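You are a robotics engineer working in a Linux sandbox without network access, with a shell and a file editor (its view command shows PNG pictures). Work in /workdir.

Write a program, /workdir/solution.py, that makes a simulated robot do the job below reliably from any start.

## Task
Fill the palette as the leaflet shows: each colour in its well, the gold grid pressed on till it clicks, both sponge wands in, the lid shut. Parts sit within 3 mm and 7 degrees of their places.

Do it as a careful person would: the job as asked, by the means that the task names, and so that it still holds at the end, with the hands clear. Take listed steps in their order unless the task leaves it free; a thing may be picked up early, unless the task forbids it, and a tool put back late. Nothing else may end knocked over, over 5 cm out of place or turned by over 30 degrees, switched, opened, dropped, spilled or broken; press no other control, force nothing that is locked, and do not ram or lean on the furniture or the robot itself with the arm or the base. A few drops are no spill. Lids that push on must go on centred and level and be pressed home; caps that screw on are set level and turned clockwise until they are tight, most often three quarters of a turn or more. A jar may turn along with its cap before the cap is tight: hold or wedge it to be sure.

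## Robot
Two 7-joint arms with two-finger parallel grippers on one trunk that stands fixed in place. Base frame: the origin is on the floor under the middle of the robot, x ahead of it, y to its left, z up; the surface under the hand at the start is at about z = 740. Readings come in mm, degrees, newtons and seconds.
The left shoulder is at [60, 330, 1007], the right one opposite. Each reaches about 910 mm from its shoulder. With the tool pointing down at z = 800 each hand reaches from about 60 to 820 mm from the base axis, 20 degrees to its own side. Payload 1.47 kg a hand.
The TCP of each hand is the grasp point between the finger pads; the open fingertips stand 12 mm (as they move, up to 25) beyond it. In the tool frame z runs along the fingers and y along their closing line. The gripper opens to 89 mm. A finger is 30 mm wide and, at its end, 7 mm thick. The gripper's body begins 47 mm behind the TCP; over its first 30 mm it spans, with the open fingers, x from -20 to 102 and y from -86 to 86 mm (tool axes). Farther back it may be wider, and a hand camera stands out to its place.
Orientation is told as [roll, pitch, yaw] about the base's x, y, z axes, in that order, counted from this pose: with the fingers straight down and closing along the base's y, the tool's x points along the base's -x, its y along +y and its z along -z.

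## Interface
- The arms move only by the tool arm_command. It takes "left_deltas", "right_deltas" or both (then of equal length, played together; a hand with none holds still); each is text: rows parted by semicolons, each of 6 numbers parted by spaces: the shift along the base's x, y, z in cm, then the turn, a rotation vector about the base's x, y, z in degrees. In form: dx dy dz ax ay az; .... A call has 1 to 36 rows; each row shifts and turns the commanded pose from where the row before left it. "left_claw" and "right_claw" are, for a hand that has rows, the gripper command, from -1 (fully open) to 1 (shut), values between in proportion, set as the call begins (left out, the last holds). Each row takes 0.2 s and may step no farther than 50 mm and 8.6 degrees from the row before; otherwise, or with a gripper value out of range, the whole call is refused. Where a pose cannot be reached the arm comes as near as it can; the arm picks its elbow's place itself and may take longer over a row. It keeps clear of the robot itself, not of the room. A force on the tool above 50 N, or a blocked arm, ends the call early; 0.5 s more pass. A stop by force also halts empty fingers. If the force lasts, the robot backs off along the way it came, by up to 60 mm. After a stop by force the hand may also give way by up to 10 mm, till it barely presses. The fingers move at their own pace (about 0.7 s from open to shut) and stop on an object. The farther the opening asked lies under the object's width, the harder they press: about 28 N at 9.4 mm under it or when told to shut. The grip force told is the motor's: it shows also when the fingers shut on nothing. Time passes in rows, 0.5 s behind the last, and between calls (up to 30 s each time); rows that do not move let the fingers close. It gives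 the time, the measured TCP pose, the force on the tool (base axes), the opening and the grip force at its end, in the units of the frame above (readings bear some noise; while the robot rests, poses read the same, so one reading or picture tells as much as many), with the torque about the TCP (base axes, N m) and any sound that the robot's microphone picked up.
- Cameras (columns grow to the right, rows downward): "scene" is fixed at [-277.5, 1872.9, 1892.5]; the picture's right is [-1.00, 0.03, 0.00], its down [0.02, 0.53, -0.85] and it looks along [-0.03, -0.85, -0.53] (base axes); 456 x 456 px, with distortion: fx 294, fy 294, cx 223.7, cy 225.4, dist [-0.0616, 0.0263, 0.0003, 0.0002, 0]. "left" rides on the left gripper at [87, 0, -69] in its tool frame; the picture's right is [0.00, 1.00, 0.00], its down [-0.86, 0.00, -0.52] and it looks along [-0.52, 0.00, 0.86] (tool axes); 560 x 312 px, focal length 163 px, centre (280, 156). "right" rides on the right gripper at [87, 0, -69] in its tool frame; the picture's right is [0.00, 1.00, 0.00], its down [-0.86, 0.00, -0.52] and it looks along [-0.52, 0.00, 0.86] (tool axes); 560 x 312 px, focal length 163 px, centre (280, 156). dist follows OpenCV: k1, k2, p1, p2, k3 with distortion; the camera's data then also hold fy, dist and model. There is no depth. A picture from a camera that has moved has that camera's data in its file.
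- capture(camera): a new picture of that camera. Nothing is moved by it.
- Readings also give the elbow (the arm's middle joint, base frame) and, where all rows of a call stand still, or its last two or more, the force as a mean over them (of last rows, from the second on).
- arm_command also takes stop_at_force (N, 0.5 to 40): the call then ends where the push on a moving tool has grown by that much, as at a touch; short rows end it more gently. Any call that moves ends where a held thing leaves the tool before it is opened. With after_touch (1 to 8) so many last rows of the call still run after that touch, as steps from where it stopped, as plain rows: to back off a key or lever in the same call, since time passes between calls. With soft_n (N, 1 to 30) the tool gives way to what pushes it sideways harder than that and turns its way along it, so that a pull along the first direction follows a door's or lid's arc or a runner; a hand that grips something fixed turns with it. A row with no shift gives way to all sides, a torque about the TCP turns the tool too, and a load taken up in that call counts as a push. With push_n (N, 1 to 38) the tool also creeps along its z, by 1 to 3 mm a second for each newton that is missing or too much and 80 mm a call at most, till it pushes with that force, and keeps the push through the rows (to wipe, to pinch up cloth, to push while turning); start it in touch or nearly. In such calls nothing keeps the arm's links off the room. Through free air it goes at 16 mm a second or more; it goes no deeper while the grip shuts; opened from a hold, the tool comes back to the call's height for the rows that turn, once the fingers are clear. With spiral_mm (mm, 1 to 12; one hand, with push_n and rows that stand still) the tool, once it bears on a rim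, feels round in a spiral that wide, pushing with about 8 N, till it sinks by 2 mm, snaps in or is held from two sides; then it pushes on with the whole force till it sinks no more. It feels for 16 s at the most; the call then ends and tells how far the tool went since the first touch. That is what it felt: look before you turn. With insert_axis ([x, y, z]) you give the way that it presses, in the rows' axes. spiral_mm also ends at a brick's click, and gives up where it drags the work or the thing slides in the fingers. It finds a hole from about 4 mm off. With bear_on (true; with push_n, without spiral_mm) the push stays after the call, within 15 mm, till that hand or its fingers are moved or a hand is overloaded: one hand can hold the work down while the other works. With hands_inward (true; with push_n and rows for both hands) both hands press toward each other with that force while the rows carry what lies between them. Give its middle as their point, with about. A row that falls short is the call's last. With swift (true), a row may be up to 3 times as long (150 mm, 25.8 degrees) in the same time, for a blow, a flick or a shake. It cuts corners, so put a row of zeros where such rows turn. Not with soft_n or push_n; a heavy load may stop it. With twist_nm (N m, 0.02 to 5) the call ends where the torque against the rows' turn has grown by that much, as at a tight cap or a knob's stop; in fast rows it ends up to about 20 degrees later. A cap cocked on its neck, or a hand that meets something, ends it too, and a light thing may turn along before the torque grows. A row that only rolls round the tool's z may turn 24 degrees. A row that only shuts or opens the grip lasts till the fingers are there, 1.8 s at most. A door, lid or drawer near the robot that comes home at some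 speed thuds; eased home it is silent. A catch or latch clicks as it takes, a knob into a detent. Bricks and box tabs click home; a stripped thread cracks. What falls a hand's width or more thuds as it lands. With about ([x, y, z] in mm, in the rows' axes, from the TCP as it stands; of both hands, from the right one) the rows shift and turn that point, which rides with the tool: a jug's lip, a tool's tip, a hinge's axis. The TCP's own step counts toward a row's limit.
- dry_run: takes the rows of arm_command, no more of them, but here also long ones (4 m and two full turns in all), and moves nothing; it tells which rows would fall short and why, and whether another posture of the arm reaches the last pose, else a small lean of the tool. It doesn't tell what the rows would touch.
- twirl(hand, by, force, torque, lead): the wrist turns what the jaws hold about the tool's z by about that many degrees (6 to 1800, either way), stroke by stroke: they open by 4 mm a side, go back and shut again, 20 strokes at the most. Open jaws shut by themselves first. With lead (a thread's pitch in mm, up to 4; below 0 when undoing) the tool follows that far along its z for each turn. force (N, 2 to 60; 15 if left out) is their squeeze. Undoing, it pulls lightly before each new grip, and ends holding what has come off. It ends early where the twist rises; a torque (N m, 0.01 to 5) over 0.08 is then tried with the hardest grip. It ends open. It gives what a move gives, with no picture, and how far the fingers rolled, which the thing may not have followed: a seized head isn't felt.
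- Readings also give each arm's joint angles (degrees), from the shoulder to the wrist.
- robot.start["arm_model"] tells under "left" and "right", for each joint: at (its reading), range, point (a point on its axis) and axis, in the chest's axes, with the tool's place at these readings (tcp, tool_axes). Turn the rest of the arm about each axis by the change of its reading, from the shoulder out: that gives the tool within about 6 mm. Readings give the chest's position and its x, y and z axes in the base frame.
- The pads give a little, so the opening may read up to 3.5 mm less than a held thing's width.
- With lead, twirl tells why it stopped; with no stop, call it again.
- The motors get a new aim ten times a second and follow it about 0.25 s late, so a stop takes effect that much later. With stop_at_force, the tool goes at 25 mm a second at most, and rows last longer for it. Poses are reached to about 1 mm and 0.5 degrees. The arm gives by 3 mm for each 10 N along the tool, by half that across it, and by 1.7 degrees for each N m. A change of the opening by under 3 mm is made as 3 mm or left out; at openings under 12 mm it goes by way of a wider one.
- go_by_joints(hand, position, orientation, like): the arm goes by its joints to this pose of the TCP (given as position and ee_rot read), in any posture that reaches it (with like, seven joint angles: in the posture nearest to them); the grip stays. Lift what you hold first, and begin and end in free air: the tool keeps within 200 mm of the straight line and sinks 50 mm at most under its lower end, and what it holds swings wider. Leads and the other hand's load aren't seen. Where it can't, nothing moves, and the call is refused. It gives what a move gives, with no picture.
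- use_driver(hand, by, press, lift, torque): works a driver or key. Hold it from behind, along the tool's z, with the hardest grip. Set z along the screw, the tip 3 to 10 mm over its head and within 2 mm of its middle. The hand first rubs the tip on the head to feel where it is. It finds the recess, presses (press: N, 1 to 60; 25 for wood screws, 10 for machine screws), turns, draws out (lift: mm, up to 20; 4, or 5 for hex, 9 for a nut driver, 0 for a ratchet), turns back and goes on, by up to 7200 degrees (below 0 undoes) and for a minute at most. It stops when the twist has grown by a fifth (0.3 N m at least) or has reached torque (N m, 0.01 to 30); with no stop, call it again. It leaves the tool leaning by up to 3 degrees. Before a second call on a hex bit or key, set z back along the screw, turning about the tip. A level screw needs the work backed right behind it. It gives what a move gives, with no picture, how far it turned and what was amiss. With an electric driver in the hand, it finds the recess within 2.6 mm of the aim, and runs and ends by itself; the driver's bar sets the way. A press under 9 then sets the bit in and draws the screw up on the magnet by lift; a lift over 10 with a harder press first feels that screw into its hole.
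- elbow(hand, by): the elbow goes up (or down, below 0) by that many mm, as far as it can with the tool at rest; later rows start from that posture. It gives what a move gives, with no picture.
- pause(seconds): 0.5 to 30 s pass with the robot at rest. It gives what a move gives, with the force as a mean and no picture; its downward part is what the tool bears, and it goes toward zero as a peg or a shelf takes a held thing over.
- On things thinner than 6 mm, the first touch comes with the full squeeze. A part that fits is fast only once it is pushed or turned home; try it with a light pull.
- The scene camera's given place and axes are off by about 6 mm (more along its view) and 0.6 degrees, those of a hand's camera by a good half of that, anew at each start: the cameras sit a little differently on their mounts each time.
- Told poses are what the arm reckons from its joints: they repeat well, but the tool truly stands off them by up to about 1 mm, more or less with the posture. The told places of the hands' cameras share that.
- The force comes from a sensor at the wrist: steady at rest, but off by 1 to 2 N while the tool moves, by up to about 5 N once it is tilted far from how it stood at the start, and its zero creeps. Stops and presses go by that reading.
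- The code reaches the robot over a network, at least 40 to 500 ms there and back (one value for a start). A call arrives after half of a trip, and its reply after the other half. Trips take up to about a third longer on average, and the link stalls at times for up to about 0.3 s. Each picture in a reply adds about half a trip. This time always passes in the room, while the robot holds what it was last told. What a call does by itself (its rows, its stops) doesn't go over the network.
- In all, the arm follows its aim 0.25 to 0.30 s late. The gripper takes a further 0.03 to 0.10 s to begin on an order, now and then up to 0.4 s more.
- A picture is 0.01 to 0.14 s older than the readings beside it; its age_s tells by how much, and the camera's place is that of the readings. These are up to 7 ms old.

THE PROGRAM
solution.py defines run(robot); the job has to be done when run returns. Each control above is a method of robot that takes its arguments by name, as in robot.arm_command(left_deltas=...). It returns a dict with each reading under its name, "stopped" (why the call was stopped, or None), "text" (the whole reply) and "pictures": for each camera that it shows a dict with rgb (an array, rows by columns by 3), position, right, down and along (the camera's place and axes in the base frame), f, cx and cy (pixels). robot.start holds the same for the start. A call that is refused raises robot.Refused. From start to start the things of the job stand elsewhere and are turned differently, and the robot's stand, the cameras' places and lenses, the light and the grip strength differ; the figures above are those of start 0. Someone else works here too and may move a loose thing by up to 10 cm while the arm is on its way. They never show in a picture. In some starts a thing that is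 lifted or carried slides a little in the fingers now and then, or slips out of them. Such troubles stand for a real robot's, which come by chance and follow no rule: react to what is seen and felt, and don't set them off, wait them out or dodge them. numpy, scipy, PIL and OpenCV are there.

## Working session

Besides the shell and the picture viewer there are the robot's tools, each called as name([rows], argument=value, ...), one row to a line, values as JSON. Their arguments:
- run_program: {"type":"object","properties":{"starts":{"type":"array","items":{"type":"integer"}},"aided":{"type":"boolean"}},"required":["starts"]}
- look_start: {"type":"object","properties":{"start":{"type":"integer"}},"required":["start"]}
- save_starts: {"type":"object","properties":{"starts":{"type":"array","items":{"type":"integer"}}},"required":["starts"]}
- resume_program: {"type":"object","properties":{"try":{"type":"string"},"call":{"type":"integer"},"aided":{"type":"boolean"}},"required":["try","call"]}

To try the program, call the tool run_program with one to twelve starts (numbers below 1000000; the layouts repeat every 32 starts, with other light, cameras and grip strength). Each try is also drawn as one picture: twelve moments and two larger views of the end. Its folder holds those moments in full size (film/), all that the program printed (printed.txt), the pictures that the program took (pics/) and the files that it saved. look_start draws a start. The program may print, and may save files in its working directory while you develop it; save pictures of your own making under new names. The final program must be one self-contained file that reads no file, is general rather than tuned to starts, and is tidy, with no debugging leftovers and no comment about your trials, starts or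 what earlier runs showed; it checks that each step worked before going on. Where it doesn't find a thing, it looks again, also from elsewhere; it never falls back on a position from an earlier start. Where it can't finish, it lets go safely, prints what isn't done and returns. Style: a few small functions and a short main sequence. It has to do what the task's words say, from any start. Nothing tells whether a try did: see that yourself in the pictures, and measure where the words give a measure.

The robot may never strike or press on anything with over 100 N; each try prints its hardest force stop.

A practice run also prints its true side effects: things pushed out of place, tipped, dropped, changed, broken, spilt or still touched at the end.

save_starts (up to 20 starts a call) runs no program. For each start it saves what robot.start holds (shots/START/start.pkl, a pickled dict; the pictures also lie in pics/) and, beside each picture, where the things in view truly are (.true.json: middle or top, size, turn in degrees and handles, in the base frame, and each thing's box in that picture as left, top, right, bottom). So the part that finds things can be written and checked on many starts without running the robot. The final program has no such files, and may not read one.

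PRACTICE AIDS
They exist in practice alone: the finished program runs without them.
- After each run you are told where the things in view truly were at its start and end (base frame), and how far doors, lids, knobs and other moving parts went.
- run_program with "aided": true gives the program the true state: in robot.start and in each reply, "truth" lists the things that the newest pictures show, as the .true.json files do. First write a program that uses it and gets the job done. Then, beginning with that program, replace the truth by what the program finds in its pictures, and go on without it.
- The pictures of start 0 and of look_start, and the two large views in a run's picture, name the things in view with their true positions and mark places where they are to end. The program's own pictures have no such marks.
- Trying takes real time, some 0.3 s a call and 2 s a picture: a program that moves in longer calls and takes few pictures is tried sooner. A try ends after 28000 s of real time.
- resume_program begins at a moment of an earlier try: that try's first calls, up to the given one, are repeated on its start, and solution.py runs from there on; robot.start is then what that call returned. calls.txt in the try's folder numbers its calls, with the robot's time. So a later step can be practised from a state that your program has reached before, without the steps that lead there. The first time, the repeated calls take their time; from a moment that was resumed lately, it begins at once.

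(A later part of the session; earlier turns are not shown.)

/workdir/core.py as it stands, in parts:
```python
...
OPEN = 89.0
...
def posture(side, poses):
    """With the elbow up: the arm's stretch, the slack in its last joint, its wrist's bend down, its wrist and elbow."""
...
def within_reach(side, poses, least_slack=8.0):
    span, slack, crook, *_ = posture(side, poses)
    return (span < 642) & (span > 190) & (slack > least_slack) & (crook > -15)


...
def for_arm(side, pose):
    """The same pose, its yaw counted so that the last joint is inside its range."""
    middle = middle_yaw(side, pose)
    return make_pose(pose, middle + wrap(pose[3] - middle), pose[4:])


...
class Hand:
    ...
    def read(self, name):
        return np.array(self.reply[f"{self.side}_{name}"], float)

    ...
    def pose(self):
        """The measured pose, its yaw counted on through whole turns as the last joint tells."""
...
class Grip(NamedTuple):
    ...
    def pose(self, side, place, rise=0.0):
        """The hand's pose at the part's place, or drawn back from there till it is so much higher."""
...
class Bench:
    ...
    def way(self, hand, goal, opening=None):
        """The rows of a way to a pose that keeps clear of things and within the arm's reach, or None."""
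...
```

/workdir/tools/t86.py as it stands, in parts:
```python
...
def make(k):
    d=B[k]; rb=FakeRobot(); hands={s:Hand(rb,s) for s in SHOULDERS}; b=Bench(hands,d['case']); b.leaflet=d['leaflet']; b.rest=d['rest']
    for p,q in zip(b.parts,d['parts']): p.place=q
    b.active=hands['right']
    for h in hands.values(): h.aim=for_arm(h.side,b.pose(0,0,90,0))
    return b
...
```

```bash
cd /workdir && cat src/p3_move.py && grep -n "can_pass" -B22 -A12 src/p5_bench.py
```

```text
# ---- Moving the arms ----

def posture(side, poses):
    """With the elbow up: the arm's stretch, the slack in its last joint, its wrist's bend down, its wrist and elbow."""
    tool = axes_of(poses)
    fingers = tool[..., 2]
    wrist = poses[..., :3] - 247 * fingers - SHOULDERS[side]
    forearm = wrist
    for _ in range(3):
        offset = unit(forearm - fingers * dot(forearm, fingers))
        offset = offset * np.sign(dot(offset, wrist))
        line = wrist - 76 * offset
        span = np.linalg.norm(line, axis=-1, keepdims=True)
        bend = np.arccos(np.clip((span ** 2 + 351 ** 2 - 298 ** 2) / (702 * span), -1, 1)) + 0.22
        up = unit(np.array([0, 0, 1]) - line * line[..., 2:] / span ** 2)
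        forearm = np.cos(bend) * line / span - np.sin(bend) * up
    roll = np.degrees(np.arctan2(dot(np.cross(tool[..., 0], offset), fingers), dot(tool[..., 0], offset)))[..., 0]
    guess = poses[..., 3] - middle_yaw(side, poses)
    crook = np.degrees(np.arcsin(-dot(fingers, np.sin(bend) * line / span + np.cos(bend) * up)))[..., 0]
    ahead = (span ** 2 + 298 ** 2 - 351 ** 2) / (2 * span)
    elbow = ahead * line / span + np.sqrt(np.maximum(298 ** 2 - ahead ** 2, 0)) * up
    return span[..., 0], 180 - np.abs(guess + wrap(roll - guess)), crook, *SHOULDERS[side] + [line, elbow]


def within_reach(side, poses, least_slack=8.0):
    span, slack, crook, *_ = posture(side, poses)
    return (span < 642) & (span > 190) & (slack > least_slack) & (crook > -15)


def middle_yaw(side, points):
    """The yaw at which the last joint is in the middle of its range."""
    away = points[..., :2] - SHOULDERS[side][:2]
    return np.degrees(np.arctan2(away[..., 1], away[..., 0])) + (180 if side == "left" else -180)


def for_arm(side, pose):
    """The same pose, its yaw counted so that the last joint is inside its range."""
    middle = middle_yaw(side, pose)
    return make_pose(pose, middle + wrap(pose[3] - middle), pose[4:])


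def elbow_up(side, pose):
    """Rough joint angles at a pose with the fingers down."""
    sign, middle = 1 if side == "left" else -1, middle_yaw(side, pose)
    return np.array([180 - sign * middle, 10, 0, 110, 0, 60, sign * (pose[3] - middle)])


def between(start, goal, stride=40.0):
    """Poses from behind the start to the goal, each a short row from the last."""
    change = goal - start
    count = max(np.linalg.norm(change[:3]) / stride, (abs(change[3]) + np.linalg.norm(change[4:])) / 8, 1)
    return np.linspace(start, goal, int(np.ceil(count)) + 1)[1:]


def along(poses, stride=40.0):
    return np.concatenate([between(a, b, stride) for a, b in zip(poses, poses[1:])])


def block(place, x, y, z, axes=None):
    """A box as (middle, axes, half sizes), from its spans in the axes of a place."""
    axes = turn(0, 0, place[3]) @ (np.eye(3) if axes is None else axes)
    spans = np.array([x, y, z], float)
    return place[:3] + axes @ spans.mean(1), axes, np.ptp(spans, axis=1) / 2


def gaps(poses, parts, boxes):
    """The least gap at each pose between the hand's blocks (one set, or one a pose) and the boxes."""
    poses = np.atleast_2d(poses)
    middles, frames, halves = (np.array(column) for column in zip(*boxes))
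    tool = axes_of(poses)
    ours, theirs = np.broadcast_arrays(tool.swapaxes(1, 2)[:, None], frames.swapaxes(1, 2)[None])
    crossed = unit(np.cross(ours[:, :, :, None], theirs[:, :, None]).reshape(*ours.shape[:2], 9, 3) + 1e-9)
    lines = np.concatenate([ours, theirs, crossed], 2)
    in_tool = lines @ tool[:, None]
    spans = parts.reshape(-1, 1, parts.shape[-2], 3, 2).swapaxes(2, 3)
    apart = in_tool @ spans.mean(-1) + lines @ (poses[:, None, :3] - middles)[..., None]
    widths = np.abs(in_tool) @ np.ptp(spans, axis=-1) / 2 + np.abs(lines @ frames) @ halves[..., None]
    return (np.abs(apart) - widths).max(2).min((1, 2))


def wrist_gaps(side, poses, boxes):
    """The least gap at each pose between the wrist, taken as a ball, and the boxes."""
    wrist = posture(side, poses)[3]
    outside = [np.maximum(np.abs((wrist - middle) @ axes) - half, 0) for middle, axes, half in boxes]
    return np.linalg.norm(outside, axis=-1).min(0) - 56


class Arm:
    """The joints of an arm, to foresee where its elbow goes."""

    def __init__(self, start, side):
        model, chest = start["arm_model"][side], np.array(start["chest axes"]).T
        self.zero, self.ranges = np.array(model["at"]), np.array(model["range"])
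        self.points = np.array([*model["point"], model["tcp"]]) @ chest.T + start["chest position"]
        self.lines = unit(np.array(model["axis"]) @ chest.T)
        self.tool = chest @ np.array(model["tool_axes"]).T
        self.elbow_bound = -np.inf

    def forward(self, joints):
        """A point and the direction of each joint's axis, the TCP as the last point, and the tool's axes."""
        points, lines, tool = self.points.copy(), self.lines.copy(), self.tool
        swings = Rotation.from_rotvec(self.lines * (joints - self.zero)[:, None], degrees=True).as_matrix()
        for index in reversed(range(7)):
            points[index:] = points[index] + (points[index:] - points[index]) @ swings[index].T
            lines[index:], tool = lines[index:] @ swings[index].T, swings[index] @ tool
        return points, lines, tool

    def solve(self, joints, pose, third=None):
        """The joints at a pose nearby, reached with the least motion or with a given angle of the third."""
        goal = axes_of(pose)
        for _ in range(3 if third is None else 14):
            points, lines, tool = self.forward(joints)
            rates = np.vstack([np.cross(lines, points[7] - points[:7]).T, lines.T])
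            miss = np.r_[pose[:3] - points[7], Rotation.from_matrix(goal @ tool.T).as_rotvec()]
            if third is not None:
                rates = np.vstack([rates, np.eye(7)[2]])
                miss = np.r_[miss, np.clip(np.radians(third - joints[2]), -0.2, 0.2)]
            joints = joints + np.degrees(np.clip(np.linalg.lstsq(rates, miss, rcond=None)[0], -0.5, 0.5))
        return joints

    def good_for(self, joints, poses):
        """Through how many of the poses the joints stay in their ranges and the elbow up and off the wall."""
        for count, pose in enumerate(poses):
            joints = self.solve(joints, pose)
            inside = np.all((joints > self.ranges[:, 0] + 3) & (joints < self.ranges[:, 1] - 3))
            if not inside or abs(joints[2]) > 50 or self.forward(joints)[0][3, 1] < self.elbow_bound:
                return count
        return len(poses)


class Hand:
    """One arm with its gripper and camera."""

    def __init__(self, robot, side):
        self.robot, self.side, self.reply = robot, side, robot.start
        self.arm = Arm(robot.start, side)
        self.mount = np.zeros(6)
        self.load = None
        self.sounds = ""
        self.aim = self.pose()

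    def read(self, name):
        return np.array(self.reply[f"{self.side}_{name}"], float)

    def opening(self):
        return float(self.read("grip_width"))

    def tool(self):
        return Rotation.from_euler("xyz", self.read("ee_rot"), degrees=True).as_matrix() @ DOWN

    def pose(self):
        """The measured pose, its yaw counted on through whole turns as the last joint tells."""
        point, tool = self.read("position"), self.tool()
        sideways = np.cross((0, 0, -1), tool[:, 2])
        lean = unit(sideways + 1e-12) * np.degrees(np.arcsin(np.linalg.norm(sideways)))
        level = turn(*-lean) @ tool
        guess = middle_yaw(self.side, point) + (1 if self.side == "left" else -1) * self.read("joint angles")[6]
        return make_pose(point, guess + wrap(np.degrees(np.arctan2(-level[0, 1], level[1, 1])) - guess), lean)

    def holds(self):
        """Whether the fingers have a load, and it keeps them apart."""
        return self.load is not None and self.opening() > self.load[0].least_width

    def blocks(self, opening=None):
        return hand_blocks(self.opening() if opening is None else opening)

    def room(self, poses, boxes, opening=None):
        """The least gap at each pose between the boxes and the hand with its load, opened as now or as given."""
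        room = gaps(poses, np.vstack([self.blocks(), self.blocks(opening)]), boxes)
        room = np.minimum(room, wrist_gaps(self.side, poses, boxes))
        if self.load is None:
            return room
        part, grip = self.load
        twist, blocks = part.load(grip)
        return np.minimum(room, gaps(np.add(poses, (0, 0, 0, twist, 0, 0)), blocks, boxes))

    def rows(self, poses):
        poses = np.array([self.aim, *poses])
        axes = axes_of(poses)
        turns = Rotation.from_matrix(axes[1:] @ axes[:-1].swapaxes(1, 2)).as_rotvec(degrees=True)
        rows = np.hstack([np.diff(poses[:, :3], axis=0) / 10, turns])
        return {f"{self.side}_deltas": "; ".join(" ".join(f"{value:.4f}" for value in row) for row in rows)}

    def play(self, poses, opening=None, **options):
        """One call of the arm. Tells whether it was stopped."""
        if opening is not None:
            options[f"{self.side}_claw"] = float(np.clip(1 - opening / 44.5, -1, 1))
        try:
            self.reply = self.robot.arm_command(**self.rows(poses), **options)
        except self.robot.Refused as refusal:
            raise Trouble(f"a move of the {self.side} hand was refused: {refusal}") from refusal
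        self.sounds += str(self.reply.get("heard", ""))
        miss = self.pose() - poses[-1]
        arrived = not self.reply["stopped"] and np.abs(miss).max() < 2.5
        self.aim = poses[-1] + 0.25 * miss if arrived else self.pose()
        return bool(self.reply["stopped"])

    def follow(self, goals, opening=None, stride=40.0):
        """Goes through the goals in straight lines, and on again where the arm fell short."""
        poses = list(along([self.aim, *goals], stride))
        setbacks = 0
        while poses:
            part, poses = poses[:34], poses[34:]
            if self.play([*part, part[-1]], opening):
                raise Trouble(f"the {self.side} hand was {self.reply['stopped'].split(';')[0]}")
            if self.load and not self.holds():
                raise Trouble(f"the {self.load[0].name} has slipped out")
            if np.abs(self.aim - part[-1]).max() > 2.5:
                setbacks += 1
                if setbacks > 3:
                    raise Trouble(f"the {self.side} hand fell short of a pose")
                nearest = np.argmin([np.linalg.norm(pose - self.aim) for pose in part])
                poses = [*between(self.aim, part[nearest], stride), *part[nearest + 1:], *poses]

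    def settle(self, goal):
        """Goes to a pose nearby as exactly as the arm can."""
        self.follow([goal], stride=12.0)
        for _ in range(2):
            miss = goal - self.pose()
            if np.abs(miss[:4]).max() > 0.45:
                self.play([self.aim + miss] * 2)

    def touch(self, goal, force=3.0):
        """Creeps down toward the goal. Tells whether something was touched first; the hand then rests on it."""
        stride = max(1.5, np.linalg.norm((goal - self.aim)[:3]) / 35)
        touched = self.play(between(self.aim, goal, stride), stop_at_force=force)
        if touched:
            self.play([self.aim - (0, 0, 1.2, 0, 0, 0)])
        return touched

    def draw_back(self, distance):
        """Backs off along the fingers."""
        self.follow([self.aim - (*distance * self.tool()[:, 2], 0, 0, 0)], stride=12.0)

    def grip(self, opening):
        self.play([self.aim] * 3, opening)
        return self.opening()

    def let_go(self, part):
        self.load = None
        self.grip(max(self.opening() + 3.5, part.release))

    def can_pass(self, poses):
        """Whether poses are within reach with the elbow off the wall, or at least no worse than the present one."""
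        _, slack, _, _, elbow = posture(self.side, self.aim)
        return (within_reach(self.side, poses, min(8.0, slack - 2)).all()
                and posture(self.side, poses)[4][:, 1].min() > min(self.arm.elbow_bound - 50, elbow[1] - 5))

    def good_for(self, poses):
        return self.arm.good_for(self.read("joint angles"), poses)

    def swivel(self, poses):
        """Swings the elbow, with the tool at rest in free air, to suit the poses that come next."""
        rough = elbow_up(self.side, self.aim) if np.linalg.norm(self.aim[4:]) < 10 else self.read("joint angles")
        postures = [self.arm.solve(rough, self.aim, third) for third in (0, -12, 12, -25, 25, -40, 40)]
        joints = max(postures, key=lambda joints: self.arm.good_for(joints, [self.aim, *poses]))
        try:
            self.reply = self.robot.go_by_joints(hand=self.side, position=self.read("position").tolist(),
                                                 orientation=self.read("ee_rot").tolist(), like=joints.tolist())
        except self.robot.Refused:
            return
        self.aim = self.pose()

    def prepare(self, goals):
        """Swings the elbow beforehand if it would come to an end on the way through the goals."""
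        poses = along([self.aim, *goals], 15.0)
        if self.good_for(poses) < len(poses):
            self.swivel(poses)

    def view_of(self, reply):
        return View(reply["pictures"][self.side], self.read("position"), self.tool(), self.opening(), self.mount)

    def look(self):
        return self.view_of(self.robot.capture(camera=self.side))
58-        ways = [[goal]]
59-        for height in (max(start[2], goal[2]), TABLE + 140, TABLE + 235):
60-            ends = [make_pose([*pose[:2], max(height, pose[2])], pose[3], pose[4:]) for pose in (start, goal)]
61-            ways.append([*ends, goal])
62-            for spot in spots:
63-                first, last = (make_pose([*spot[:2], height], pose[3], pose[4:]) for pose in (start, goal))
64-                ways += [[ends[0], *middle, ends[1], goal] for middle in ([first], [last], [first, last])]
65-        for side in (-170, 170):
66-            first, last = (pose + (0, self.case[1] + side - pose[1], 0, 0, 0, 0) for pose in (start, goal))
67-            ways += [[first, goal], [last, goal], [first, last, goal]]
68-        return sorted(ways, key=lambda way: sum(np.linalg.norm(step[:3]) + abs(step[3]) + 10 * step.any()
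69-                                                for step in np.diff([start, *way], axis=0)))
70-
71-    def way(self, hand, goal, opening=None):
72-        """The rows of a way to a pose that keeps clear of things and within the arm's reach, or None."""
73-        boxes, ends = self.all_things(), np.array([hand.aim, goal])
74-        room = hand.room(ends, boxes, opening) - 1.5
75-        ways = self.detours(hand.aim, goal) if gaps(goal, hand.blocks(opening), self.tall_things())[0] > 0 else []
76-        for margin, stride in ((12.0, 30.0 if hand.load else 45.0), (2.5, 15.0)):
77-            for way in ways:
78-                poses = along([hand.aim, *way], 15)
79-                needed = np.min(room + 0.2 * np.linalg.norm(poses[:, None, :3] - ends[:, :3], axis=-1), 1)
80:                if hand.can_pass(poses[1:]) and np.all(hand.room(poses, boxes, opening) > np.minimum(needed, margin)):
81-                    return along([hand.aim, *way], stride)
82-        return None
83-
84-    def fly(self, hand, goal, opening=None):
85-        """Takes a hand to a pose, and minds its elbow on the way."""
86-        poses = self.way(hand, for_arm(hand.side, goal), opening)
87-        if poses is None:
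88-            raise Trouble(f"no clear way for the {hand.side} hand")
89-        while len(poses):
90-            if hand.good_for(poses) < len(poses) and hand.room(hand.aim, self.all_things())[0] > 18:
91-                hand.swivel(poses)
92-            count = max(hand.good_for(poses), 3)
```

```bash
cd /workdir && cat src/p6_steps.py
```

```text
# ---- The steps of the job ----

OVER_CASE = ("right", (25, 0, 90, 0))
LEFT_STOPS = (-110, 190, 200, 20), (20, 170, 220, 180), (-90, 180, 150, 100), (-20, 170, 120, 10)
RIGHT_STOPS = ((-90, -20, 210, -260), (40, -100, 220, -180), (-110, -60, 170, -100), (-20, -190, 200, -20),
               (-130, 0, 110, -10, (0, 15)), (0, 0, 90, 0))
STOPS = [("left", stop) for stop in LEFT_STOPS] + [("right", stop) for stop in RIGHT_STOPS]


def find_case(robot, hands):
    views = [hand.view_of(robot.start) for hand in hands.values()]
    right = hands["right"]
    for change in ((0, 70, 0, -30, 0, 0), (80, 0, 0, 30, 0, 0), (-120, 0, 0, 20, 0, 0), (0, 0, -40, -50, 0, 0)):
        case = spot_case(views)
        if case is not None:
            return case
        right.follow([right.aim + change])
        views.append(right.look())
    raise Stuck("the palette is not to be found")


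def tour(bench, stops):
    """The views from those stops (a side, and a pose or its terms in the case's axes) that the hands can get to."""
    views = []
    for side, stop in stops:
        try:
            bench.travel(bench.hands[side], bench.pose(*stop) if isinstance(stop, tuple) else stop, OPEN)
            views.append(bench.hands[side].look())
        except Trouble as trouble:
            print(trouble)
    return views


def survey(bench):
    """Looks the bench over from all sides, calibrates the cameras and finds the things."""
    views = []
    for side, hand in bench.hands.items():
        own = tour(bench, [stop for stop in STOPS if stop[0] == side])
        hand.mount = calibrate(own, [find_pans(view, bench.case) for view in own])
        views += own
    case = spot_case(views)
    case = None if case is None else fit_edges(views[-6:], case, CASE_EDGES, DARKNESS)
    if case is None:
        raise Trouble("the palette can't be measured")
    bench.case, bench.nest, bench.leaflet = case, case, find_leaflet(views, case)
    for part in bench.parts:
        bench.locate(part, views)
    bench.rest = [wand.place for wand in bench.wands if wand.place is not None]
    return True


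def look_round(bench, part, near):
    """Looks for a part from all round a point. Gives whether it was found, and the views."""
    views = tour(bench, bench.stops_round(near))
    twins = [(wand.place, 9) for wand in bench.wands if part in bench.wands and wand is not part
             and wand.place is not None]
    return bool(views) and part.search(views, near, partial(bench.vacant, twins)), views


def look_on_edge(bench, pan, views):
    """Looks in the views for a pan that stands on its edge, and makes sure of it from before its face."""
    def stand(least):
        for view in views:
            view.blank([*bench.tall_things()[1:], block(bench.case, (-900, -250), (-900, 900), (-13, -11))])
        return find_upright(views, pan.colour, bench.case, partial(bench.vacant, []), least)

    place = stand(0.1)
    if place is None:
        return False
    views = views + tour(bench, bench.stops_round(at(place, 40)))
    return pan.found(stand(0.3), UPRIGHT)


def look_for(bench, part):
    """Looks for a part from all round where it was lost, then from all over the bench, each time a little elsewhere."""
    near = bench.case if part.lost_at is None else part.lost_at
    near = at(np.array([*near[:3], 100 * part.searches]), 90 * (part.searches > 0))
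    part.searches += 1
    found, views = look_round(bench, part, near)
    if found:
        return
    overviews = tour(bench, STOPS)
    if bench.locate(part, overviews):
        if part in bench.wands:
            look_round(bench, part, part.place)
        return
    if part in bench.pans and views:
        if look_on_edge(bench, part, views + overviews):
            return
        if part.search_back(views, near, partial(bench.vacant, bench.pale_things())):
            return
    raise Trouble(f"the {part.name} is not to be found")


def sight(bench, hand, part, distance, angle):
    """Where the hand's camera shows a part, if that is within a distance and an angle of its place. Else None."""
    view, place = hand.look(), part.place
    bench.note_pans(view)
    for seen in bench.sightings(part, view, place[2]):
        if part.is_near(seen, place, distance, angle):
            return np.array([*seen[:3], place[3] + wrap(seen[3] - place[3], part.symmetry)])
    return None


def reach_down(hand, part, grip, place):
    """Lowers the open fingers round a part. Where it lies on the bench, they feel that and take their depth from it."""
    low = grip.pose(hand.side, place)
    spare = gaps(low, hand_blocks(part.approach + grip.spread), FLOOR)[0]
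    low[2] -= 2 * (part.lie == ASKEW)
    grounded = spare < 4 and part.lie != ASKEW
    hand.follow([grip.pose(hand.side, place, CLEARANCE)], stride=12.0)
    if hand.touch(low - (0, 0, grounded * (spare + 5), 0, 0, 0), 4.0):
        above = hand.pose()[2] - low[2]
        if above > (3 if part.lie == FLAT else 7):
            raise Trouble(f"the fingers can't get down to the {part.name}")
        low[2] += above + (spare if grounded and above < 3 - spare else 0.7)
    hand.settle(low)


def take(bench, part):
    """Picks a part up. Gives the hand, and the grip and the place to go on with (None if it has to be laid aside)."""
    for hand, grip, put, goal in bench.picks(part, part.place):
        hover, opening = grip.pose(hand.side, part.place, HOVER), part.approach + grip.spread
        if bench.way(hand, hover, opening) is not None:
            break
    else:
        raise Trouble(f"there is no way to grip the {part.name}")
    bench.shunned.append((hand.side, hover))
    bench.travel(hand, hover, opening)
    place = sight(bench, hand, part, 7.0, 10.0) if part.lie == FLAT else part.place
    if place is None and part.lost_at is None:
        raise Trouble(f"the {part.name} is not where it was")
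    if place is None:
        place, part.lie = part.place, ASKEW
    reach_down(hand, part, grip, place)
    if not part.fills(hand.grip(part.squeeze), grip):
        raise Trouble(f"the fingers missed the {part.name}")
    anchor = (place[:3] - hand.read("position")) @ hand.tool()
    anchor[part.centred_axes] = grip.anchor[part.centred_axes]
    hand.load, part.place, part.lost_at = (part, grip._replace(anchor=anchor)), None, None
    hand.follow([grip.pose(hand.side, place, HOVER)], stride=12.0)
    return hand, put and put._replace(anchor=anchor), goal


def release(hand, grip, place):
    """Lets the held part go at a place and draws the hand back."""
    part = hand.load[0]
    part.place, part.lie = place, FLAT if part.lie == ASKEW else part.lie
    hand.let_go(part)
    hand.follow([hand.aim + grip.pose(hand.side, place, HOVER) - grip.pose(hand.side, place)], stride=12.0)


def set_down(bench, hand, grip, spot):
    bench.fly(hand, grip.pose(hand.side, spot, HOVER))
    hand.touch(grip.pose(hand.side, spot, -5.0))
    release(hand, grip, spot)


def tip_over(bench, hand, pan, facing, yaw):
    """With the hand at a yaw, pushes a pan that stands on its edge and faces a certain way over onto its back."""
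    strokes = []
    for side, lead in itertools.product(facing + np.array([0, 20, -20, 40, -40]), (23, 14)):
        middle = np.array([*pan.place[:2], max(pan.place[2] - 8, TABLE + 20) + tip_of(0), side])
        fingers = np.abs(turn(0, 0, yaw - side)[0]) @ (15, 8, 0)
        strokes.append([make_pose(at(middle, fingers + x), yaw) for x in (lead, -11)])
    start, end = max(strokes, key=lambda poses: min(*gaps(poses, hand_blocks(0), bench.tall_things()), 4))
    bench.travel(hand, start + (0, 0, HOVER, 0, 0, 0), 0.0)
    if not hand.touch(for_arm(hand.side, start)):
        hand.play(between(hand.aim, hand.aim + end - start, 2.0), stop_at_force=4.0)
    hand.draw_back(HOVER)
    pan.lose(pan.place)


def lay_aside(bench, hand):
    """Lays the held part on a clear spot of the bench, from where it can be taken anew."""
    part, grip = hand.load
    set_down(bench, hand, *bench.free_spot(hand, part, grip))
    if part.lie == UPRIGHT:
        tip_over(bench, hand, part, hand.aim[3] - grip.twist, hand.aim[3])


def lower_home(bench, hand, part, grip):
    """Lowers the held part into its home, and feels round for that if the part bears on something first.

    The height at which the grid bears tells whether it is on the hinge or on the tray; it is then set off that.
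    """
    back = 0.0
    for step in (1.4, 1.1, 0.8, 0.0):
        goal = part.goal(bench.case, back)
        hand.settle(grip.pose(hand.side, goal, CLEARANCE))
        low = grip.pose(hand.side, goal)
        hand.touch(make_pose([*low[:2], bench.case[2] + part.lowest + tip_of(part.width)], low[3]))
        above = hand.pose()[2] - low[2]
        if part is not bench.grid or above < 4.5:
            break
        back += step if above > 9 else -step
    for feels_left in (3, 2, 1, 0):
        if hand.pose()[2] < low[2] + part.seat_play:
            return
        if feels_left:
            hand.play([hand.aim] * 3, push_n=6.0, spiral_mm=4.0)
            hand.touch(hand.aim - (0, 0, 3, 0, 0, 0))
    raise Trouble(f"the {part.name} does not go in")


def seat(bench, hand, grip):
    """Carries the held part to its home, lets it go there and checks how it sits."""
    part = hand.load[0]
    bench.fly(hand, grip.pose(hand.side, part.goal(bench.case), HOVER))
    hand.follow([grip.pose(hand.side, part.goal(bench.case), CLEARANCE)], stride=12.0)
    view = hand.look()
    anchor = part.seen_held(view, grip.anchor)
    if anchor is None or not part.fills(hand.opening(), grip):
        raise Trouble(f"the {part.name} has moved in the fingers")
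    if part in bench.pans:
        bench.remeasure([view])
    grip = grip._replace(anchor=anchor)
    lower_home(bench, hand, part, grip)
    release(hand, grip, part.goal(bench.case))
    hand.grip(part.approach)
    if sight(bench, hand, part, part.leeway, 5.0) is None:
        raise Trouble(f"the {part.name} does not sit right")
    part.seated = True


def press(bench, x, y, height, force):
    """Presses shut fingertips on what should stand so high over the case's top. Gives how much higher it does."""
    hand = bench.hands["right"]
    low = bench.pose(x, y, CASE_TOP - TABLE + height + tip_of(0), 0)
    bench.travel(hand, low + (0, 0, HOVER, 0, 0, 0), 0.0)
    hand.follow([low + (0, 0, 10, 0, 0, 0)], stride=12.0)
    hand.touch(low - (0, 0, 4, 0, 0, 0))
    hand.play([hand.aim] * 16, push_n=force)
    excess = hand.pose()[2] - low[2]
    hand.draw_back(HOVER)
    return excess


def lid_pose(bench, angle, behind, depth):
    """The right hand's pose with the lid's edge so deep between its fingers, and its middle so far behind the edge."""
    lean = turn(0, 0, bench.case[3]) @ (0, -20, 0)
    offset = turn(*lean) @ turn(0, 0, bench.case[3]) @ (behind, 0, tip_of(24) - depth)
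    return for_arm("right", make_pose(lid_edge(bench.case, angle) + offset, bench.case[3] - 90, lean))


def astride(bench, angle, push=0, depth=12.0):
    """The pose astride the standing lid: clear of it (push 0), drawing it on (-1) or pushing it back (1)."""
    slant = 12 * np.tan(np.radians(max(angle - 70, 0)))
    return lid_pose(bench, angle, {0: -slant / 2, -1: -10, 1: 10 - slant}[push], depth)


def over_lid(bench):
    """Takes the right hand over the lid's edge and measures how far the lid stands open."""
    hand = bench.hands["right"]
    for _ in range(2):
        bench.travel(hand, astride(bench, bench.lid, 0, -30.0), 24.0)
        angle = lid_angle(hand.look(), bench.case)
        if angle is not None and abs(angle - bench.lid) < 3:
            return hand
        bench.lid = angle or LID_OPEN + LID_UPRIGHT - bench.lid
    raise Trouble("the lid is not where it should be")


def swing_lid(bench, angle):
    """Sets the open lid upright, to get at what lies behind it, or leans it back again."""
    if abs(bench.lid - angle) < 5:
        return
    hand, push = over_lid(bench), np.sign(angle - bench.lid)
    end = min(angle, LID_OPEN - 1)
    poses = [astride(bench, bench.lid), *(astride(bench, step, push) for step in np.linspace(bench.lid, end, 5)),
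             astride(bench, end), astride(bench, end, 0, -30.0)]
    hand.prepare(poses)
    bench.lid = end
    hand.follow(poses, stride=6.0)
    over_lid(bench)


def shut_lid(bench):
    """Draws the lid on till it tips, eases it down on the front finger and lets it click shut."""
    hand = bench.hands["right"]
    if bench.lid and not bench.heard("click"):
        over_lid(bench)
        drawing = [astride(bench, bench.lid), *(astride(bench, step, -1) for step in np.linspace(bench.lid, 75, 5)),
                   lid_pose(bench, 65, 10, 12), lid_pose(bench, 55, 10, 12)]
        depths = {55: 13.4, 45: 13.4, 35: 13.4, 25: 12.4, 15: 10.4, 10: 8.4, 5: 6.4, 2: 4.4, 0: 1.4}
        easing = [lid_pose(bench, angle, 21, depth) for angle, depth in depths.items()]
        hand.prepare(drawing + easing)
        hand.follow(drawing, stride=8.0)
        bench.lid = 0.0
        hand.follow(easing, 45.0, 5.0)
        hand.follow([easing[-1] - (8, 0, 0, 0, 0, 0)], stride=2.0)
        hand.follow([hand.aim + (0, 0, 50, 0, 0, 0)])
    bench.lid = 0.0
    if not bench.heard("click"):
        press(bench, -80, 0, 11.5, 12.0)
    return bench.heard("click")


def find_again(bench, part):
    """Finds a lost part. One that is in its home stays there; a pan has to feel so too, and a wand may be in either."""
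    look_for(bench, part)
    for owner in bench.wands if part in bench.wands else [part]:
        seems_in = part.lie == ASKEW and not owner.seated and owner.is_home(bench.case, part.place)
        if seems_in and (part not in bench.pans or press(bench, *part.home[:3], 5.0) < 1):
            part.place, part.lie, part.lost_at = owner.place, owner.lie, owner.lost_at
            owner.place, owner.lie, owner.seated = owner.goal(bench.case), FLAT, True
            return


def move(bench, part, homeward=True):
    """Takes a part to its home if it can go there in one grip, else to where that is easier."""
    hidden = bench.hidden(part)
    swing_lid(bench, LID_UPRIGHT if hidden else LID_OPEN)
    if part.lie == UPRIGHT and not bench.picks(part, part.place):
        tip_over(bench, bench.hands["right"], part, part.place[3], bench.case[3])
        return
    bench.wanted = part
    hand, grip, goal = take(bench, part)
    if hidden or not homeward or grip is None or part.lie in (ASKEW, UPRIGHT):
        lay_aside(bench, hand)
    elif part.lie == FACE_DOWN:
        set_down(bench, hand, grip, goal)
        tip_over(bench, hand, part, hand.aim[3], hand.aim[3])
    else:
        seat(bench, hand, grip)
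    bench.wanted = None
    bench.shunned.pop()


def most_urgent(bench, part):
    """What to move now for a part's sake. Whatever has fallen, or lies close behind the lid, comes first.

    A pan that lies face down on the bench takes room to turn over, so it waits till the other pans are in.
    """
    known = [other for other in bench.parts if not other.seated and other.place is not None]
    waiting = [other for other in known if other.lie == FACE_DOWN and other.place[2] <= other.found_at]
    fallen = [other for other in known if other.lie != FLAT and other not in waiting]
    sooner = [other for other in known if part in waiting and other in bench.pans and other not in waiting]
    return [*fallen, *filter(bench.hidden, known), *sooner, part][0]


def advance(bench, part):
    """Does the next thing that brings a part nearer to its home. Tells whether it is there."""
    loose = [other for other in bench.parts if not other.seated]
    lost = [other for other in loose if other.place is None and (other is part or other.lost_at is not None)]
    if lost:
        find_again(bench, lost[0])
    elif not part.seated:
        first = most_urgent(bench, part)
        if bench.caged(first):
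            move(bench, bench.grid, homeward=False)
            first.lose(first.place)
        else:
            move(bench, first)
    return part.seated


def check_pans(bench):
    """Measures the case anew, and takes any seated pan for lost that is not seen in its well."""
    for view in tour(bench, [OVER_CASE]):
        bench.remeasure([view])
        for pan in bench.pans:
            goal = pan.goal(bench.case)
            seen = pan.seen_in(view, bench.case, goal[2])
            if pan.seated and not any(pan.is_near(place, goal, 2.5, 4) for place in seen):
                pan.lose(goal)


def lay_grid(bench):
    """Goes on with the grid, and makes sure of the pans before each try. Tells whether it lies over them."""
    grid = bench.grid
    if grid.place is not None and grid.lie == FLAT and not grid.seated:
        check_pans(bench)
    return all(advance(bench, part) for part in (*bench.pans, grid))


def fit_grid(bench):
    """Lays the grid over the pans and presses on its middle bars till it clicks. If it doesn't, takes it off again."""
    persist(bench, lay_grid)
    for x, force in ((-19, 30.0), (19, 34.0), (-19, 38.0)):
        if not bench.heard("snap"):
            press(bench, x, 0, 9.0, force)
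    if bench.heard("snap"):
        bench.remeasure(tour(bench, [OVER_CASE]))
        return True
    bench.grid.lose(bench.case)
    look_for(bench, bench.grid)
    move(bench, bench.grid, homeward=False)
    return False


def check_wands(bench):
    """Takes any wand for lost that is no longer seen in its place, unless a search has just found it there."""
    for wand in [wand for wand in bench.wands if wand.place is not None and wand.lost_at is None]:
        stops = sorted(bench.stops_round(wand.place), key=lambda stop: abs(stop[1][3] - bench.active.aim[3]))
        views = (view for stop in stops[:2] for view in tour(bench, [stop]))
        seen = (place for view in views for place in wand.seen_in(view, bench.case, wand.place[2]))
        if stops and not any(wand.is_near(place, wand.place, 5.0, 7.0) for place in seen):
            print(f"the {wand.name} has been displaced")
            wand.lose(wand.place)


def lay_wands(bench):
    """Goes on with the wands, and makes sure of both before each try. Tells whether both are in."""
    check_wands(bench)
    loose = [wand for wand in bench.wands if not wand.seated]
    if loose:
        advance(bench, loose[0])
    return not loose


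def recover(bench):
    """After a trouble, gets the hand clear and empty. A part that it does not hold has to be looked for."""
    hand, part = bench.active, bench.wanted
    if hand is None:
        return
    if hand.load:
        hand.grip(part.squeeze)
    if part is not None and not hand.holds():
        part.lose(hand.aim if part.place is None else part.place)
        bench.wanted = None
        hand.let_go(part)
    hand.draw_back(np.clip(HOVER - hand.room(hand.aim, bench.all_things())[0], 1, HOVER))
    if hand.load:
        lay_aside(bench, hand)
    bench.wanted = None


def persist(bench, step, *arguments, tries=32):
    """Repeats a step till it tells that it is done. After a trouble it recovers first."""
    troubled = False
    for _ in range(tries):
        try:
            if troubled:
                recover(bench)
            troubled = False
            if step(bench, *arguments):
                return
        except Trouble as trouble:
            print(trouble)
            troubled = True
    raise Stuck("a step failed again and again")


def withdraw(bench):
    """Lets down what is still held, and leaves the right hand high over the palette and the left one aside."""
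    hand = bench.active
    if hand.load:
        hand.touch(make_pose([*hand.aim[:2], TABLE], hand.aim[3], hand.aim[4:]))
    if bench.wanted:
        hand.let_go(bench.wanted)
        bench.wanted = None
        hand.draw_back(HOVER)
    bench.travel(bench.hands["right"], bench.pose(10, 0, 215, 0), OPEN)
    return True


def run(robot):
    hands, bench = {side: Hand(robot, side) for side in SHOULDERS}, None
    try:
        bench = Bench(hands, find_case(robot, hands))
        persist(bench, survey, tries=2)
        for pan in bench.pans:
            persist(bench, advance, pan)
        persist(bench, fit_grid, tries=4)
        persist(bench, lay_wands)
        persist(bench, shut_lid, tries=5)
    except (Stuck, Trouble) as reason:
        left = [f"the {part.name} is not in" for part in bench.parts if not part.seated] if bench else ["no part is in"]
        print(f"Not done, as {reason}:", ", ".join([*left, "the lid is not shut."]))
    if bench and bench.active:
        with suppress(Stuck):
            persist(bench, withdraw, tries=3)
```

```bash
cd /workdir && python - <<'EOF'
p='src/p3_move.py'
s=open(p).read()
old='''        _, slack, _, _, elbow = posture(self.side, self.aim)
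        return (within_reach(self.side, poses, min(8.0, slack - 2)).all()
                and posture(self.side, poses)[4][:, 1].min() > min(self.arm.elbow_bound - 50, elbow[1] - 5))
'''
new='''        _, slack, _, _, elbow = posture(self.side, self.aim)
        off_wall = posture(self.side, poses)[4][:, 1] > min(self.arm.elbow_bound - 50, elbow[1] - 5)
        return np.all(off_wall & within_reach(self.side, poses, min(8.0, slack - 2)))
'''
assert old in s
open(p,'w').write(s.replace(old,new))
EOF
python tools/dv.py; awk 'length>120' core.py; cat tools/t86.py | head -60; cat tools/downsol.py; cat src/p5_bench.py
```

```text
from offl import *
B=pickle.load(open('/workdir/tools/benches.pkl','rb'))
def make(k):
    d=B[k]; rb=FakeRobot(); hands={s:Hand(rb,s) for s in SHOULDERS}; b=Bench(hands,d['case']); b.leaflet=d['leaflet']; b.rest=d['rest']
    for p,q in zip(b.parts,d['parts']): p.place=q
    b.active=hands['right']
    for h in hands.values(): h.aim=for_arm(h.side,b.pose(0,0,90,0))
    return b
if __name__=='__main__':
  for k in B:
    b=make(k); p=b.pans[0]; p.place=None; p.lie=FACE_DOWN; out=[]
    for empty in(0,1):
        if empty:
            for q in b.pans[1:]: q.place=q.goal(b.case); q.seated=True
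        things=b.tall_things()+b.low_things(p)+b.rest_boxes()
        roomy=b.clear_spots(b.active,p,things,36); n=0
        for s in roomy:
            n+=any(put and not pick.cost for _,pick,put,_ in b.picks(p,s)[:1])
            if n>=5: break
        out.append((len(roomy),n))
    print(k,b.case[:2].round(),out,flush=True)
import sys,time; sys.path[:0]=['/workdir','/workdir/tools']
import core, numpy as np
from rec import Rec
import spy
from core import Trouble,FACE_DOWN,FLAT
def run(robot):
    robot=Rec(robot); spy.install(core,robot)
    rng=np.random.default_rng(int(abs(robot.start['right_position'][0])*10+abs(robot.start['left_position'][1])*1000))
    move=core.move; done=[]; chosen=set(rng.choice(7,2,replace=False)+[0,0])
    core.print('CHOSEN',chosen)
    def m2(bench,part,homeward=True):
        if part in bench.pans and bench.pans.index(part) in chosen and part not in done and part.lie==FLAT and not bench.hidden(part):
            done.append(part); part.lie=FACE_DOWN
            try:
                for k in range(3):
                    move(bench,part)
                    if part.place is None: core.print('STAGED face down',part.name); return
            finally: part.lie=FLAT
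            core.print('NOT STAGED',part.name); return
        return move(bench,part,homeward)
    core.move=m2
    core.run(robot)
# ---- The bench ----

FLOOR = [block(np.array([500, 0, TABLE, 0]), (-600, 600), (-900, 900), (-40, 0))]


class Bench:
    """What is known of the things on the bench, and the ways between them."""

    def __init__(self, hands, case):
        self.hands, self.case, self.nest = hands, case, case
        self.active, self.wanted = None, None
        self.lid = LID_OPEN
        self.leaflet = np.array([*at(case, 208, 0, -12), case[3]])
        self.pans = [Pan(colour, well) for colour, well in zip(COLOURS, WELLS)]
        self.grid = Grid("gold grid", (-0.6, 0, 9, 0))
        self.wands = [Wand("inner wand", (-70, 0, 2.5, 90), 8.3), Wand("outer wand", (-84.3, 0, 2.5, 90), 3.0)]
        self.parts = [*self.pans, self.grid, *self.wands]
        self.rest = []
        self.shunned = []
        hands["right"].arm.elbow_bound = case[1] - 266

    def tall_things(self, lid=None):
        """The lid, the leaflet, the row of bottles and the wall, as boxes."""
        hinge = np.array([*at(self.case, *HINGE), self.case[3]])
        return [block(hinge, (-LID_LENGTH - 3, 4), (-64, 64), (-2, 5), turn(0, self.lid if lid is None else lid, 0)),
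                block(self.leaflet, (-6, 100), (-330, 330), (0, 320), turn(0, 27, 0)),
                block(self.case, (-215, 115), (345, 560), (-12, 82)),
                block(self.case, (-400, 500), (-500, -415), (-12, 900))]

    def rest_boxes(self, part=None):
        """The wands' rest: as a whole, or for a wand that has left its notches, as a plate with two ribs."""
        if not isinstance(part, Wand) or part.place is None:
            return [block(wand, (-44, 44), (-18, 18), (-15, 3)) for wand in self.rest]
        if part.lie == FLAT and part.place[2] > TABLE + 12:
            return []
        return [block(wand, x, (-22, 22), (-15, top)) for wand in self.rest
                for x, top in (((-35, 35), -11), ((-26, -18), 3), ((18, 26), 3))]

    def low_things(self, but=None):
        """The case in its nest, the wands' rest and the parts, as boxes."""
        spans = [((-109, 84), (-85, 85), (-12, -6)), ((-104, 72), (-70, 70), (-12, 0)), ((-95, -61), (-61, 61), (0, 8))]
        return ([block(self.case, *span) for span in spans] + self.rest_boxes(but)
                + [block(part.place, *part.spans) for part in self.parts if part is not but and part.place is not None])

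    def heard(self, sound):
        return any(sound in hand.sounds for hand in self.hands.values())

    def all_things(self):
        return FLOOR + self.tall_things() + self.low_things()

    def pose(self, x, y, height, yaw, lean=(0.0, 0.0)):
        """A pose given in the case's axes, at a height over the bench."""
        return make_pose([*at(self.case, x, y)[:2], TABLE + height], self.case[3] + yaw, lean)

    def detours(self, start, goal):
        """Ways from a pose to another, the shortest first: straight, round the case, over the lid."""
        spots = [start[:3], goal[:3]] + [at(self.case, x, y) for x in (-130, -40, 120) for y in (-190, 0, 190)]
        ways = [[goal]]
        for height in (max(start[2], goal[2]), TABLE + 140, TABLE + 235):
            ends = [make_pose([*pose[:2], max(height, pose[2])], pose[3], pose[4:]) for pose in (start, goal)]
            ways.append([*ends, goal])
            for spot in spots:
                first, last = (make_pose([*spot[:2], height], pose[3], pose[4:]) for pose in (start, goal))
                ways += [[ends[0], *middle, ends[1], goal] for middle in ([first], [last], [first, last])]
        for side in (-170, 170):
            first, last = (pose + (0, self.case[1] + side - pose[1], 0, 0, 0, 0) for pose in (start, goal))
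            ways += [[first, goal], [last, goal], [first, last, goal]]
        return sorted(ways, key=lambda way: sum(np.linalg.norm(step[:3]) + abs(step[3]) + 10 * step.any()
                                                for step in np.diff([start, *way], axis=0)))

    def way(self, hand, goal, opening=None):
        """The rows of a way to a pose that keeps clear of things and within the arm's reach, or None."""
        boxes, ends = self.all_things(), np.array([hand.aim, goal])
        room = hand.room(ends, boxes, opening) - 1.5
        ways = self.detours(hand.aim, goal) if gaps(goal, hand.blocks(opening), self.tall_things())[0] > 0 else []
        for margin, stride in ((12.0, 30.0 if hand.load else 45.0), (2.5, 15.0)):
            for way in ways:
                poses = along([hand.aim, *way], 15)
                needed = np.min(room + 0.2 * np.linalg.norm(poses[:, None, :3] - ends[:, :3], axis=-1), 1)
                if hand.can_pass(poses[1:]) and np.all(hand.room(poses, boxes, opening) > np.minimum(needed, margin)):
                    return along([hand.aim, *way], stride)
        return None

    def fly(self, hand, goal, opening=None):
        """Takes a hand to a pose, and minds its elbow on the way."""
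        poses = self.way(hand, for_arm(hand.side, goal), opening)
        if poses is None:
            raise Trouble(f"no clear way for the {hand.side} hand")
        while len(poses):
            if hand.good_for(poses) < len(poses) and hand.room(hand.aim, self.all_things())[0] > 18:
                hand.swivel(poses)
            count = max(hand.good_for(poses), 3)
            hand.follow(poses[:count], opening, 48.0)
            poses = poses[count:]

    def park(self, hand):
        spot = np.array([340, 480 if hand.side == "left" else self.case[1] - 260, TABLE + 280])
        self.fly(hand, make_pose(spot, middle_yaw(hand.side, spot) + (-100 if hand.side == "left" else 100)))

    def travel(self, hand, goal, opening=None):
        """Takes a hand to a pose, with the other one out of its way."""
        if hand is not self.active:
            self.park(self.hands["left" if hand.side == "right" else "right"])
            self.active = hand
        self.fly(hand, goal, opening)

    def sightings(self, part, view, height):
        """The places in a view that may be this part's, being no other part's."""
        taken = [other.place for other in self.parts if other is not part and other.place is not None
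                 and type(other) is type(part)]
        return [place for place in part.seen_in(view, self.case, height)
                if all(np.linalg.norm(place[:2] - other[:2]) > 9 for other in taken)]

    def locate(self, part, views):
        """Takes a part to lie flat where the most views show it so. Tells whether any does."""
        seen = [(view.eye, place) for view in views for place in self.sightings(part, view, part.found_at)]
        groups = [[ray for ray in seen if np.linalg.norm(ray[1][:2] - place[:2]) < 22] for _, place in seen]
        if groups:
            _, part.place = min(max(groups, key=len), key=lambda ray: np.linalg.norm(ray[1][:3] - ray[0]))
            part.lie = FLAT
        return bool(groups)

    def stops_round(self, point):
        """Poses from which the working hand's camera sees a point from four sides."""
        hand, stops = self.active, []
        for yaw in middle_yaw(hand.side, point) + np.array([-135, -45, 45, 135]):
            poses = np.array([make_pose(at(np.array([*point[:2], TABLE + height, yaw]), ahead), yaw)
                              for height in (100, 150, 200, 250) for ahead in (0, -60, 60)])
            good = within_reach(hand.side, poses) & (hand.room(poses, self.all_things(), OPEN) > 12)
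            stops += [(hand.side, pose) for pose in poses[good][:1]]
        return stops

    def pale_things(self):
        """What may be taken for a pan's back: the cream pan, the wands' rest and the bench in the grid's openings."""
        cream, grid = self.pans[0].place, self.grid.place
        return ([(cream, 22)] * (cream is not None) + [(np.mean(self.rest or [0 * self.case], 0), 14)]
                + [(at(grid, *well), 9) for well in WELLS if grid is not None])

    def vacant(self, lookalikes, points):
        """Which points are on the bench, before the leaflet and off the lookalikes (places, each with a radius)."""
        apart = [np.linalg.norm(points[..., :2] - place[:2], axis=-1) > radius for place, radius in lookalikes]
        return np.all([on_bench(self.case, points), in_local(self.leaflet, points)[..., 0] < -13, *apart], 0)

    def note_pans(self, view):
        """Takes note of loose pans that a view shows somewhere new."""
        loose = {pan.colour: pan for pan in self.pans if not pan.seated and pan.place is not None and pan.lie == FLAT}
        for colour, place in find_pans(view, self.case, list(loose)).items():
            if all(np.linalg.norm(place[:2] - pan.place[:2]) > 12 for pan in loose.values()):
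                loose[colour].place = place

    def remeasure(self, views):
        """Follows the case within the play that it has in its nest: by its own edges, or by the grid on it."""
        rise, play, *marks = (8, 2.0, GRID_EDGES, GOLDNESS) if self.grid.seated else (0, 1.3, CASE_EDGES, DARKNESS)
        middle = self.nest + (0, 0, rise, 0)
        place = fit_edges(views, middle, *marks) if views else None
        if place is not None:
            self.case = self.nest + np.clip(place - middle, -play, play)

    def workable(self, hand, part, place, grips, tall, low):
        """The grips with which a hand can work at a place, the best first, each with its cost there.

        The hand has to keep off tall things. It costs much if the wrist comes close to them,
        or if the fingers may meet low things as they creep down.
        """
        poses = np.array([[grip.pose(hand.side, place, rise) for grip in grips] for rise in (0, CLEARANCE, HOVER)])
        blocks = np.array([hand_blocks(part.approach + grip.spread) for grip in grips])
        span, slack, crook, *_ = posture(hand.side, poses)
        clear = np.min([gaps(row, blocks, boxes) for row, boxes in zip(poses, (tall, tall + low, tall + low))], 0)
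        room = np.min([clear, gaps(poses[0], blocks, tall + low), *wrist_gaps(hand.side, poses, tall)], 0)
        possible = within_reach(hand.side, poses).all(0) & (clear > 2.5) & (gaps(poses[0], blocks, FLOOR) > 0.2)
        crossing = poses[0, :, 1] * (-1 if hand.side == "left" else 1)
        costs = (np.interp(room, (-20, 2.4, 2.5, 10), (600, 160, 22, 0)) + 0.5 * np.maximum(25 - slack.min(0), 0)
                 + np.maximum(span.max(0) - 625, 0) + 5 * np.maximum(15 - crook.min(0), 0)
                 + 0.4 * np.maximum(crossing - 150, 0))
        for side, pose in self.shunned:
            costs += 80 * (side == hand.side) * (np.abs(poses[2] - pose).max(1) < 20)
        options = [(cost + grip.cost, grip) for cost, grip, good in zip(costs, grips, possible) if good]
        return sorted(options, key=lambda option: option[0])

    def sequels(self, hand, part, place, grip):
        """How a part taken with a grip can be set down where it is wanted, as (cost, grip, place).

        That is in its home; or, for a pan that lies face down, on its edge on the same spot.
        """
        if part.lie == FACE_DOWN:
            grips = [grip._replace(tilt=grip.tilt - 90)] * (grip.tilt == Pan.STEEP)
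            goal, low = np.array([*place[:2], TABLE + 14, place[3]]), self.low_things(part)
        else:
            grips = [Grip(grip.anchor, twist) for twist in part.seat_twists if not grip.tilt]
            goal, low = part.goal(self.case), []
        options = self.workable(hand, part, goal, grips, self.tall_things(LID_OPEN), low) if grips else []
        yaw = grip.pose(hand.side, place)[3]
        return [(cost + abs(put.pose(hand.side, goal)[3] - yaw) / 12, put, goal) for cost, put in options if cost < 160]

    def hidden(self, part):
        """Whether a part lies so close behind the open lid that no good grip gets at it."""
        x, y, _ = in_local(self.case, part.place)
        if x < HINGE[0] or abs(y) > 110:
            return False
        things = self.tall_things(LID_OPEN), self.low_things(part)
        return not any(cost < 32 for hand in self.hands.values()
                       for cost, _ in self.workable(hand, part, part.place, part.grips(), *things))

    def caged(self, part):
        """Whether a part lies in or under the loose grid."""
        if part is self.grid or self.grid.seated or self.grid.place is None:
            return False
        x, y, z = in_local(self.grid.place, part.place)
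        return max(abs(x), abs(y)) < 55 and z < 4.5

    def picks(self, part, place):
        """Ways to take a part from a place, the best first, as (hand, grip, sequel's grip, sequel's place)."""
        options, things = [], (self.tall_things(), self.low_things(part))
        for hand in self.hands.values():
            for cost, grip in self.workable(hand, part, place, part.grips(), *things):
                aside = (90 + abs(grip.tilt) / 2, None, None)
                more, *sequel = min(self.sequels(hand, part, place, grip), key=lambda way: way[0], default=aside)
                options.append((cost + more + 12 * (hand is not self.active), hand, grip, *sequel))
        return [option[1:] for option in sorted(options, key=lambda option: option[0])]

    def clear_spots(self, hand, part, things, margin):
        """The places on the bench with a margin between a part and the things, the nearest first."""
        long, wide = np.array(part.spans)[:2, 1] + margin
        spots = [np.array([*at(self.case, x, y)[:2], TABLE - part.spans[2][0], self.case[3]])
                 for x in np.arange(long - 250, 65, 24) for y in range(-312, 289, 24)]
        space = np.array([[-long, long, -wide, wide, -50, 0]])
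        room = gaps([make_pose([*spot[:2], TABLE + 2], spot[3]) for spot in spots], space, things)
        middle = (hand.aim[:3] + at(self.case, -200)) / 2
        return sorted(itertools.compress(spots, room > 0), key=lambda spot: np.linalg.norm(spot[:3] - middle))

    def free_spot(self, hand, part, grip):
        """The grip and the place to lay a part on the bench, if possible where a plain grip can take it on."""
        things = self.tall_things() + self.low_things(part) + self.rest_boxes()
        roomy = self.clear_spots(hand, part, things, 36 if part.lie in (FACE_DOWN, UPRIGHT) else 18)
        handy = (spot for spot in roomy if any(put and not pick.cost for _, pick, put, _ in self.picks(part, spot)[:1]))
        grips = [Grip(grip.anchor, twist, grip.tilt) for twist in part.twists]
        for spot in itertools.chain(handy, roomy, self.clear_spots(hand, part, things, 12)):
            options = self.workable(hand, part, spot + (0, 0, 7, 0), grips, things, [])
            options.sort(key=lambda pair: pair[0] + abs(pair[1].pose(hand.side, spot)[3] - hand.aim[3]) / 12)
            for _, put in options:
                if self.way(hand, put.pose(hand.side, spot, HOVER)) is not None:
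                    return put, spot
        raise Trouble(f"no free spot for the {part.name}")
```

```bash
cd /workdir/tools && cat > t90.py <<'EOF'
from t86 import *
for k in list(B)[:6]:
    b=make(k); h=b.hands['right']
    print(k, len(b.way(h,h.aim)), len(b.way(h,h.aim+(0,0,5,0,0,0))), len(b.way(h,for_arm('right',b.pose(10,0,215,0)),OPEN)))
EOF
python t90.py; cd ..; cp tools/downsol.py solution.py
```

```text
0 1 1 3
1 1 1 3
2 1 1 3
3 1 1 3
4 1 1 3
5 1 1 3
```

```bash
cd /workdir && rm -rf src_v10 && cp -r src src_v10 && cp core.py candidate_v10.py && cp core.py solution.py && python -c "import ast;ast.parse(open('solution.py').read())" && head -30 solution.py && grep -n "open(\|truth\|pickle" solution.py
```

```text
"""Fills an eye shadow palette: nine colour pans, the gold grid, two sponge wands, then the lid.

Lengths are in mm and angles in degrees. A pose of a hand is (x, y, z, yaw, lean about x,
lean about y); a place of a thing is (x, y, z of its top, yaw), and its lean if it has one.
The case's axes start on its top in the middle well, with x toward the hinge.
"""
import itertools
from contextlib import suppress
from functools import partial
from typing import NamedTuple

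import cv2
import numpy as np
from scipy.ndimage import gaussian_filter1d
from scipy.optimize import least_squares
from scipy.spatial.transform import Rotation

DOWN = np.diag([-1.0, 1.0, -1.0])
SHOULDERS = {"left": np.array([60.0, 330.0, 1007.0]), "right": np.array([60.0, -330.0, 1007.0])}
TABLE = 740.0
CASE_TOP = TABLE + 12
PAN_HEIGHT = 8.0
PITCH = 38.0
OPEN = 89.0
HINGE = np.array([65.5, 0.0, 10.0])
LID_LENGTH = 165.0
LID_OPEN, LID_UPRIGHT = 112.0, 81.0


class Trouble(Exception):
```

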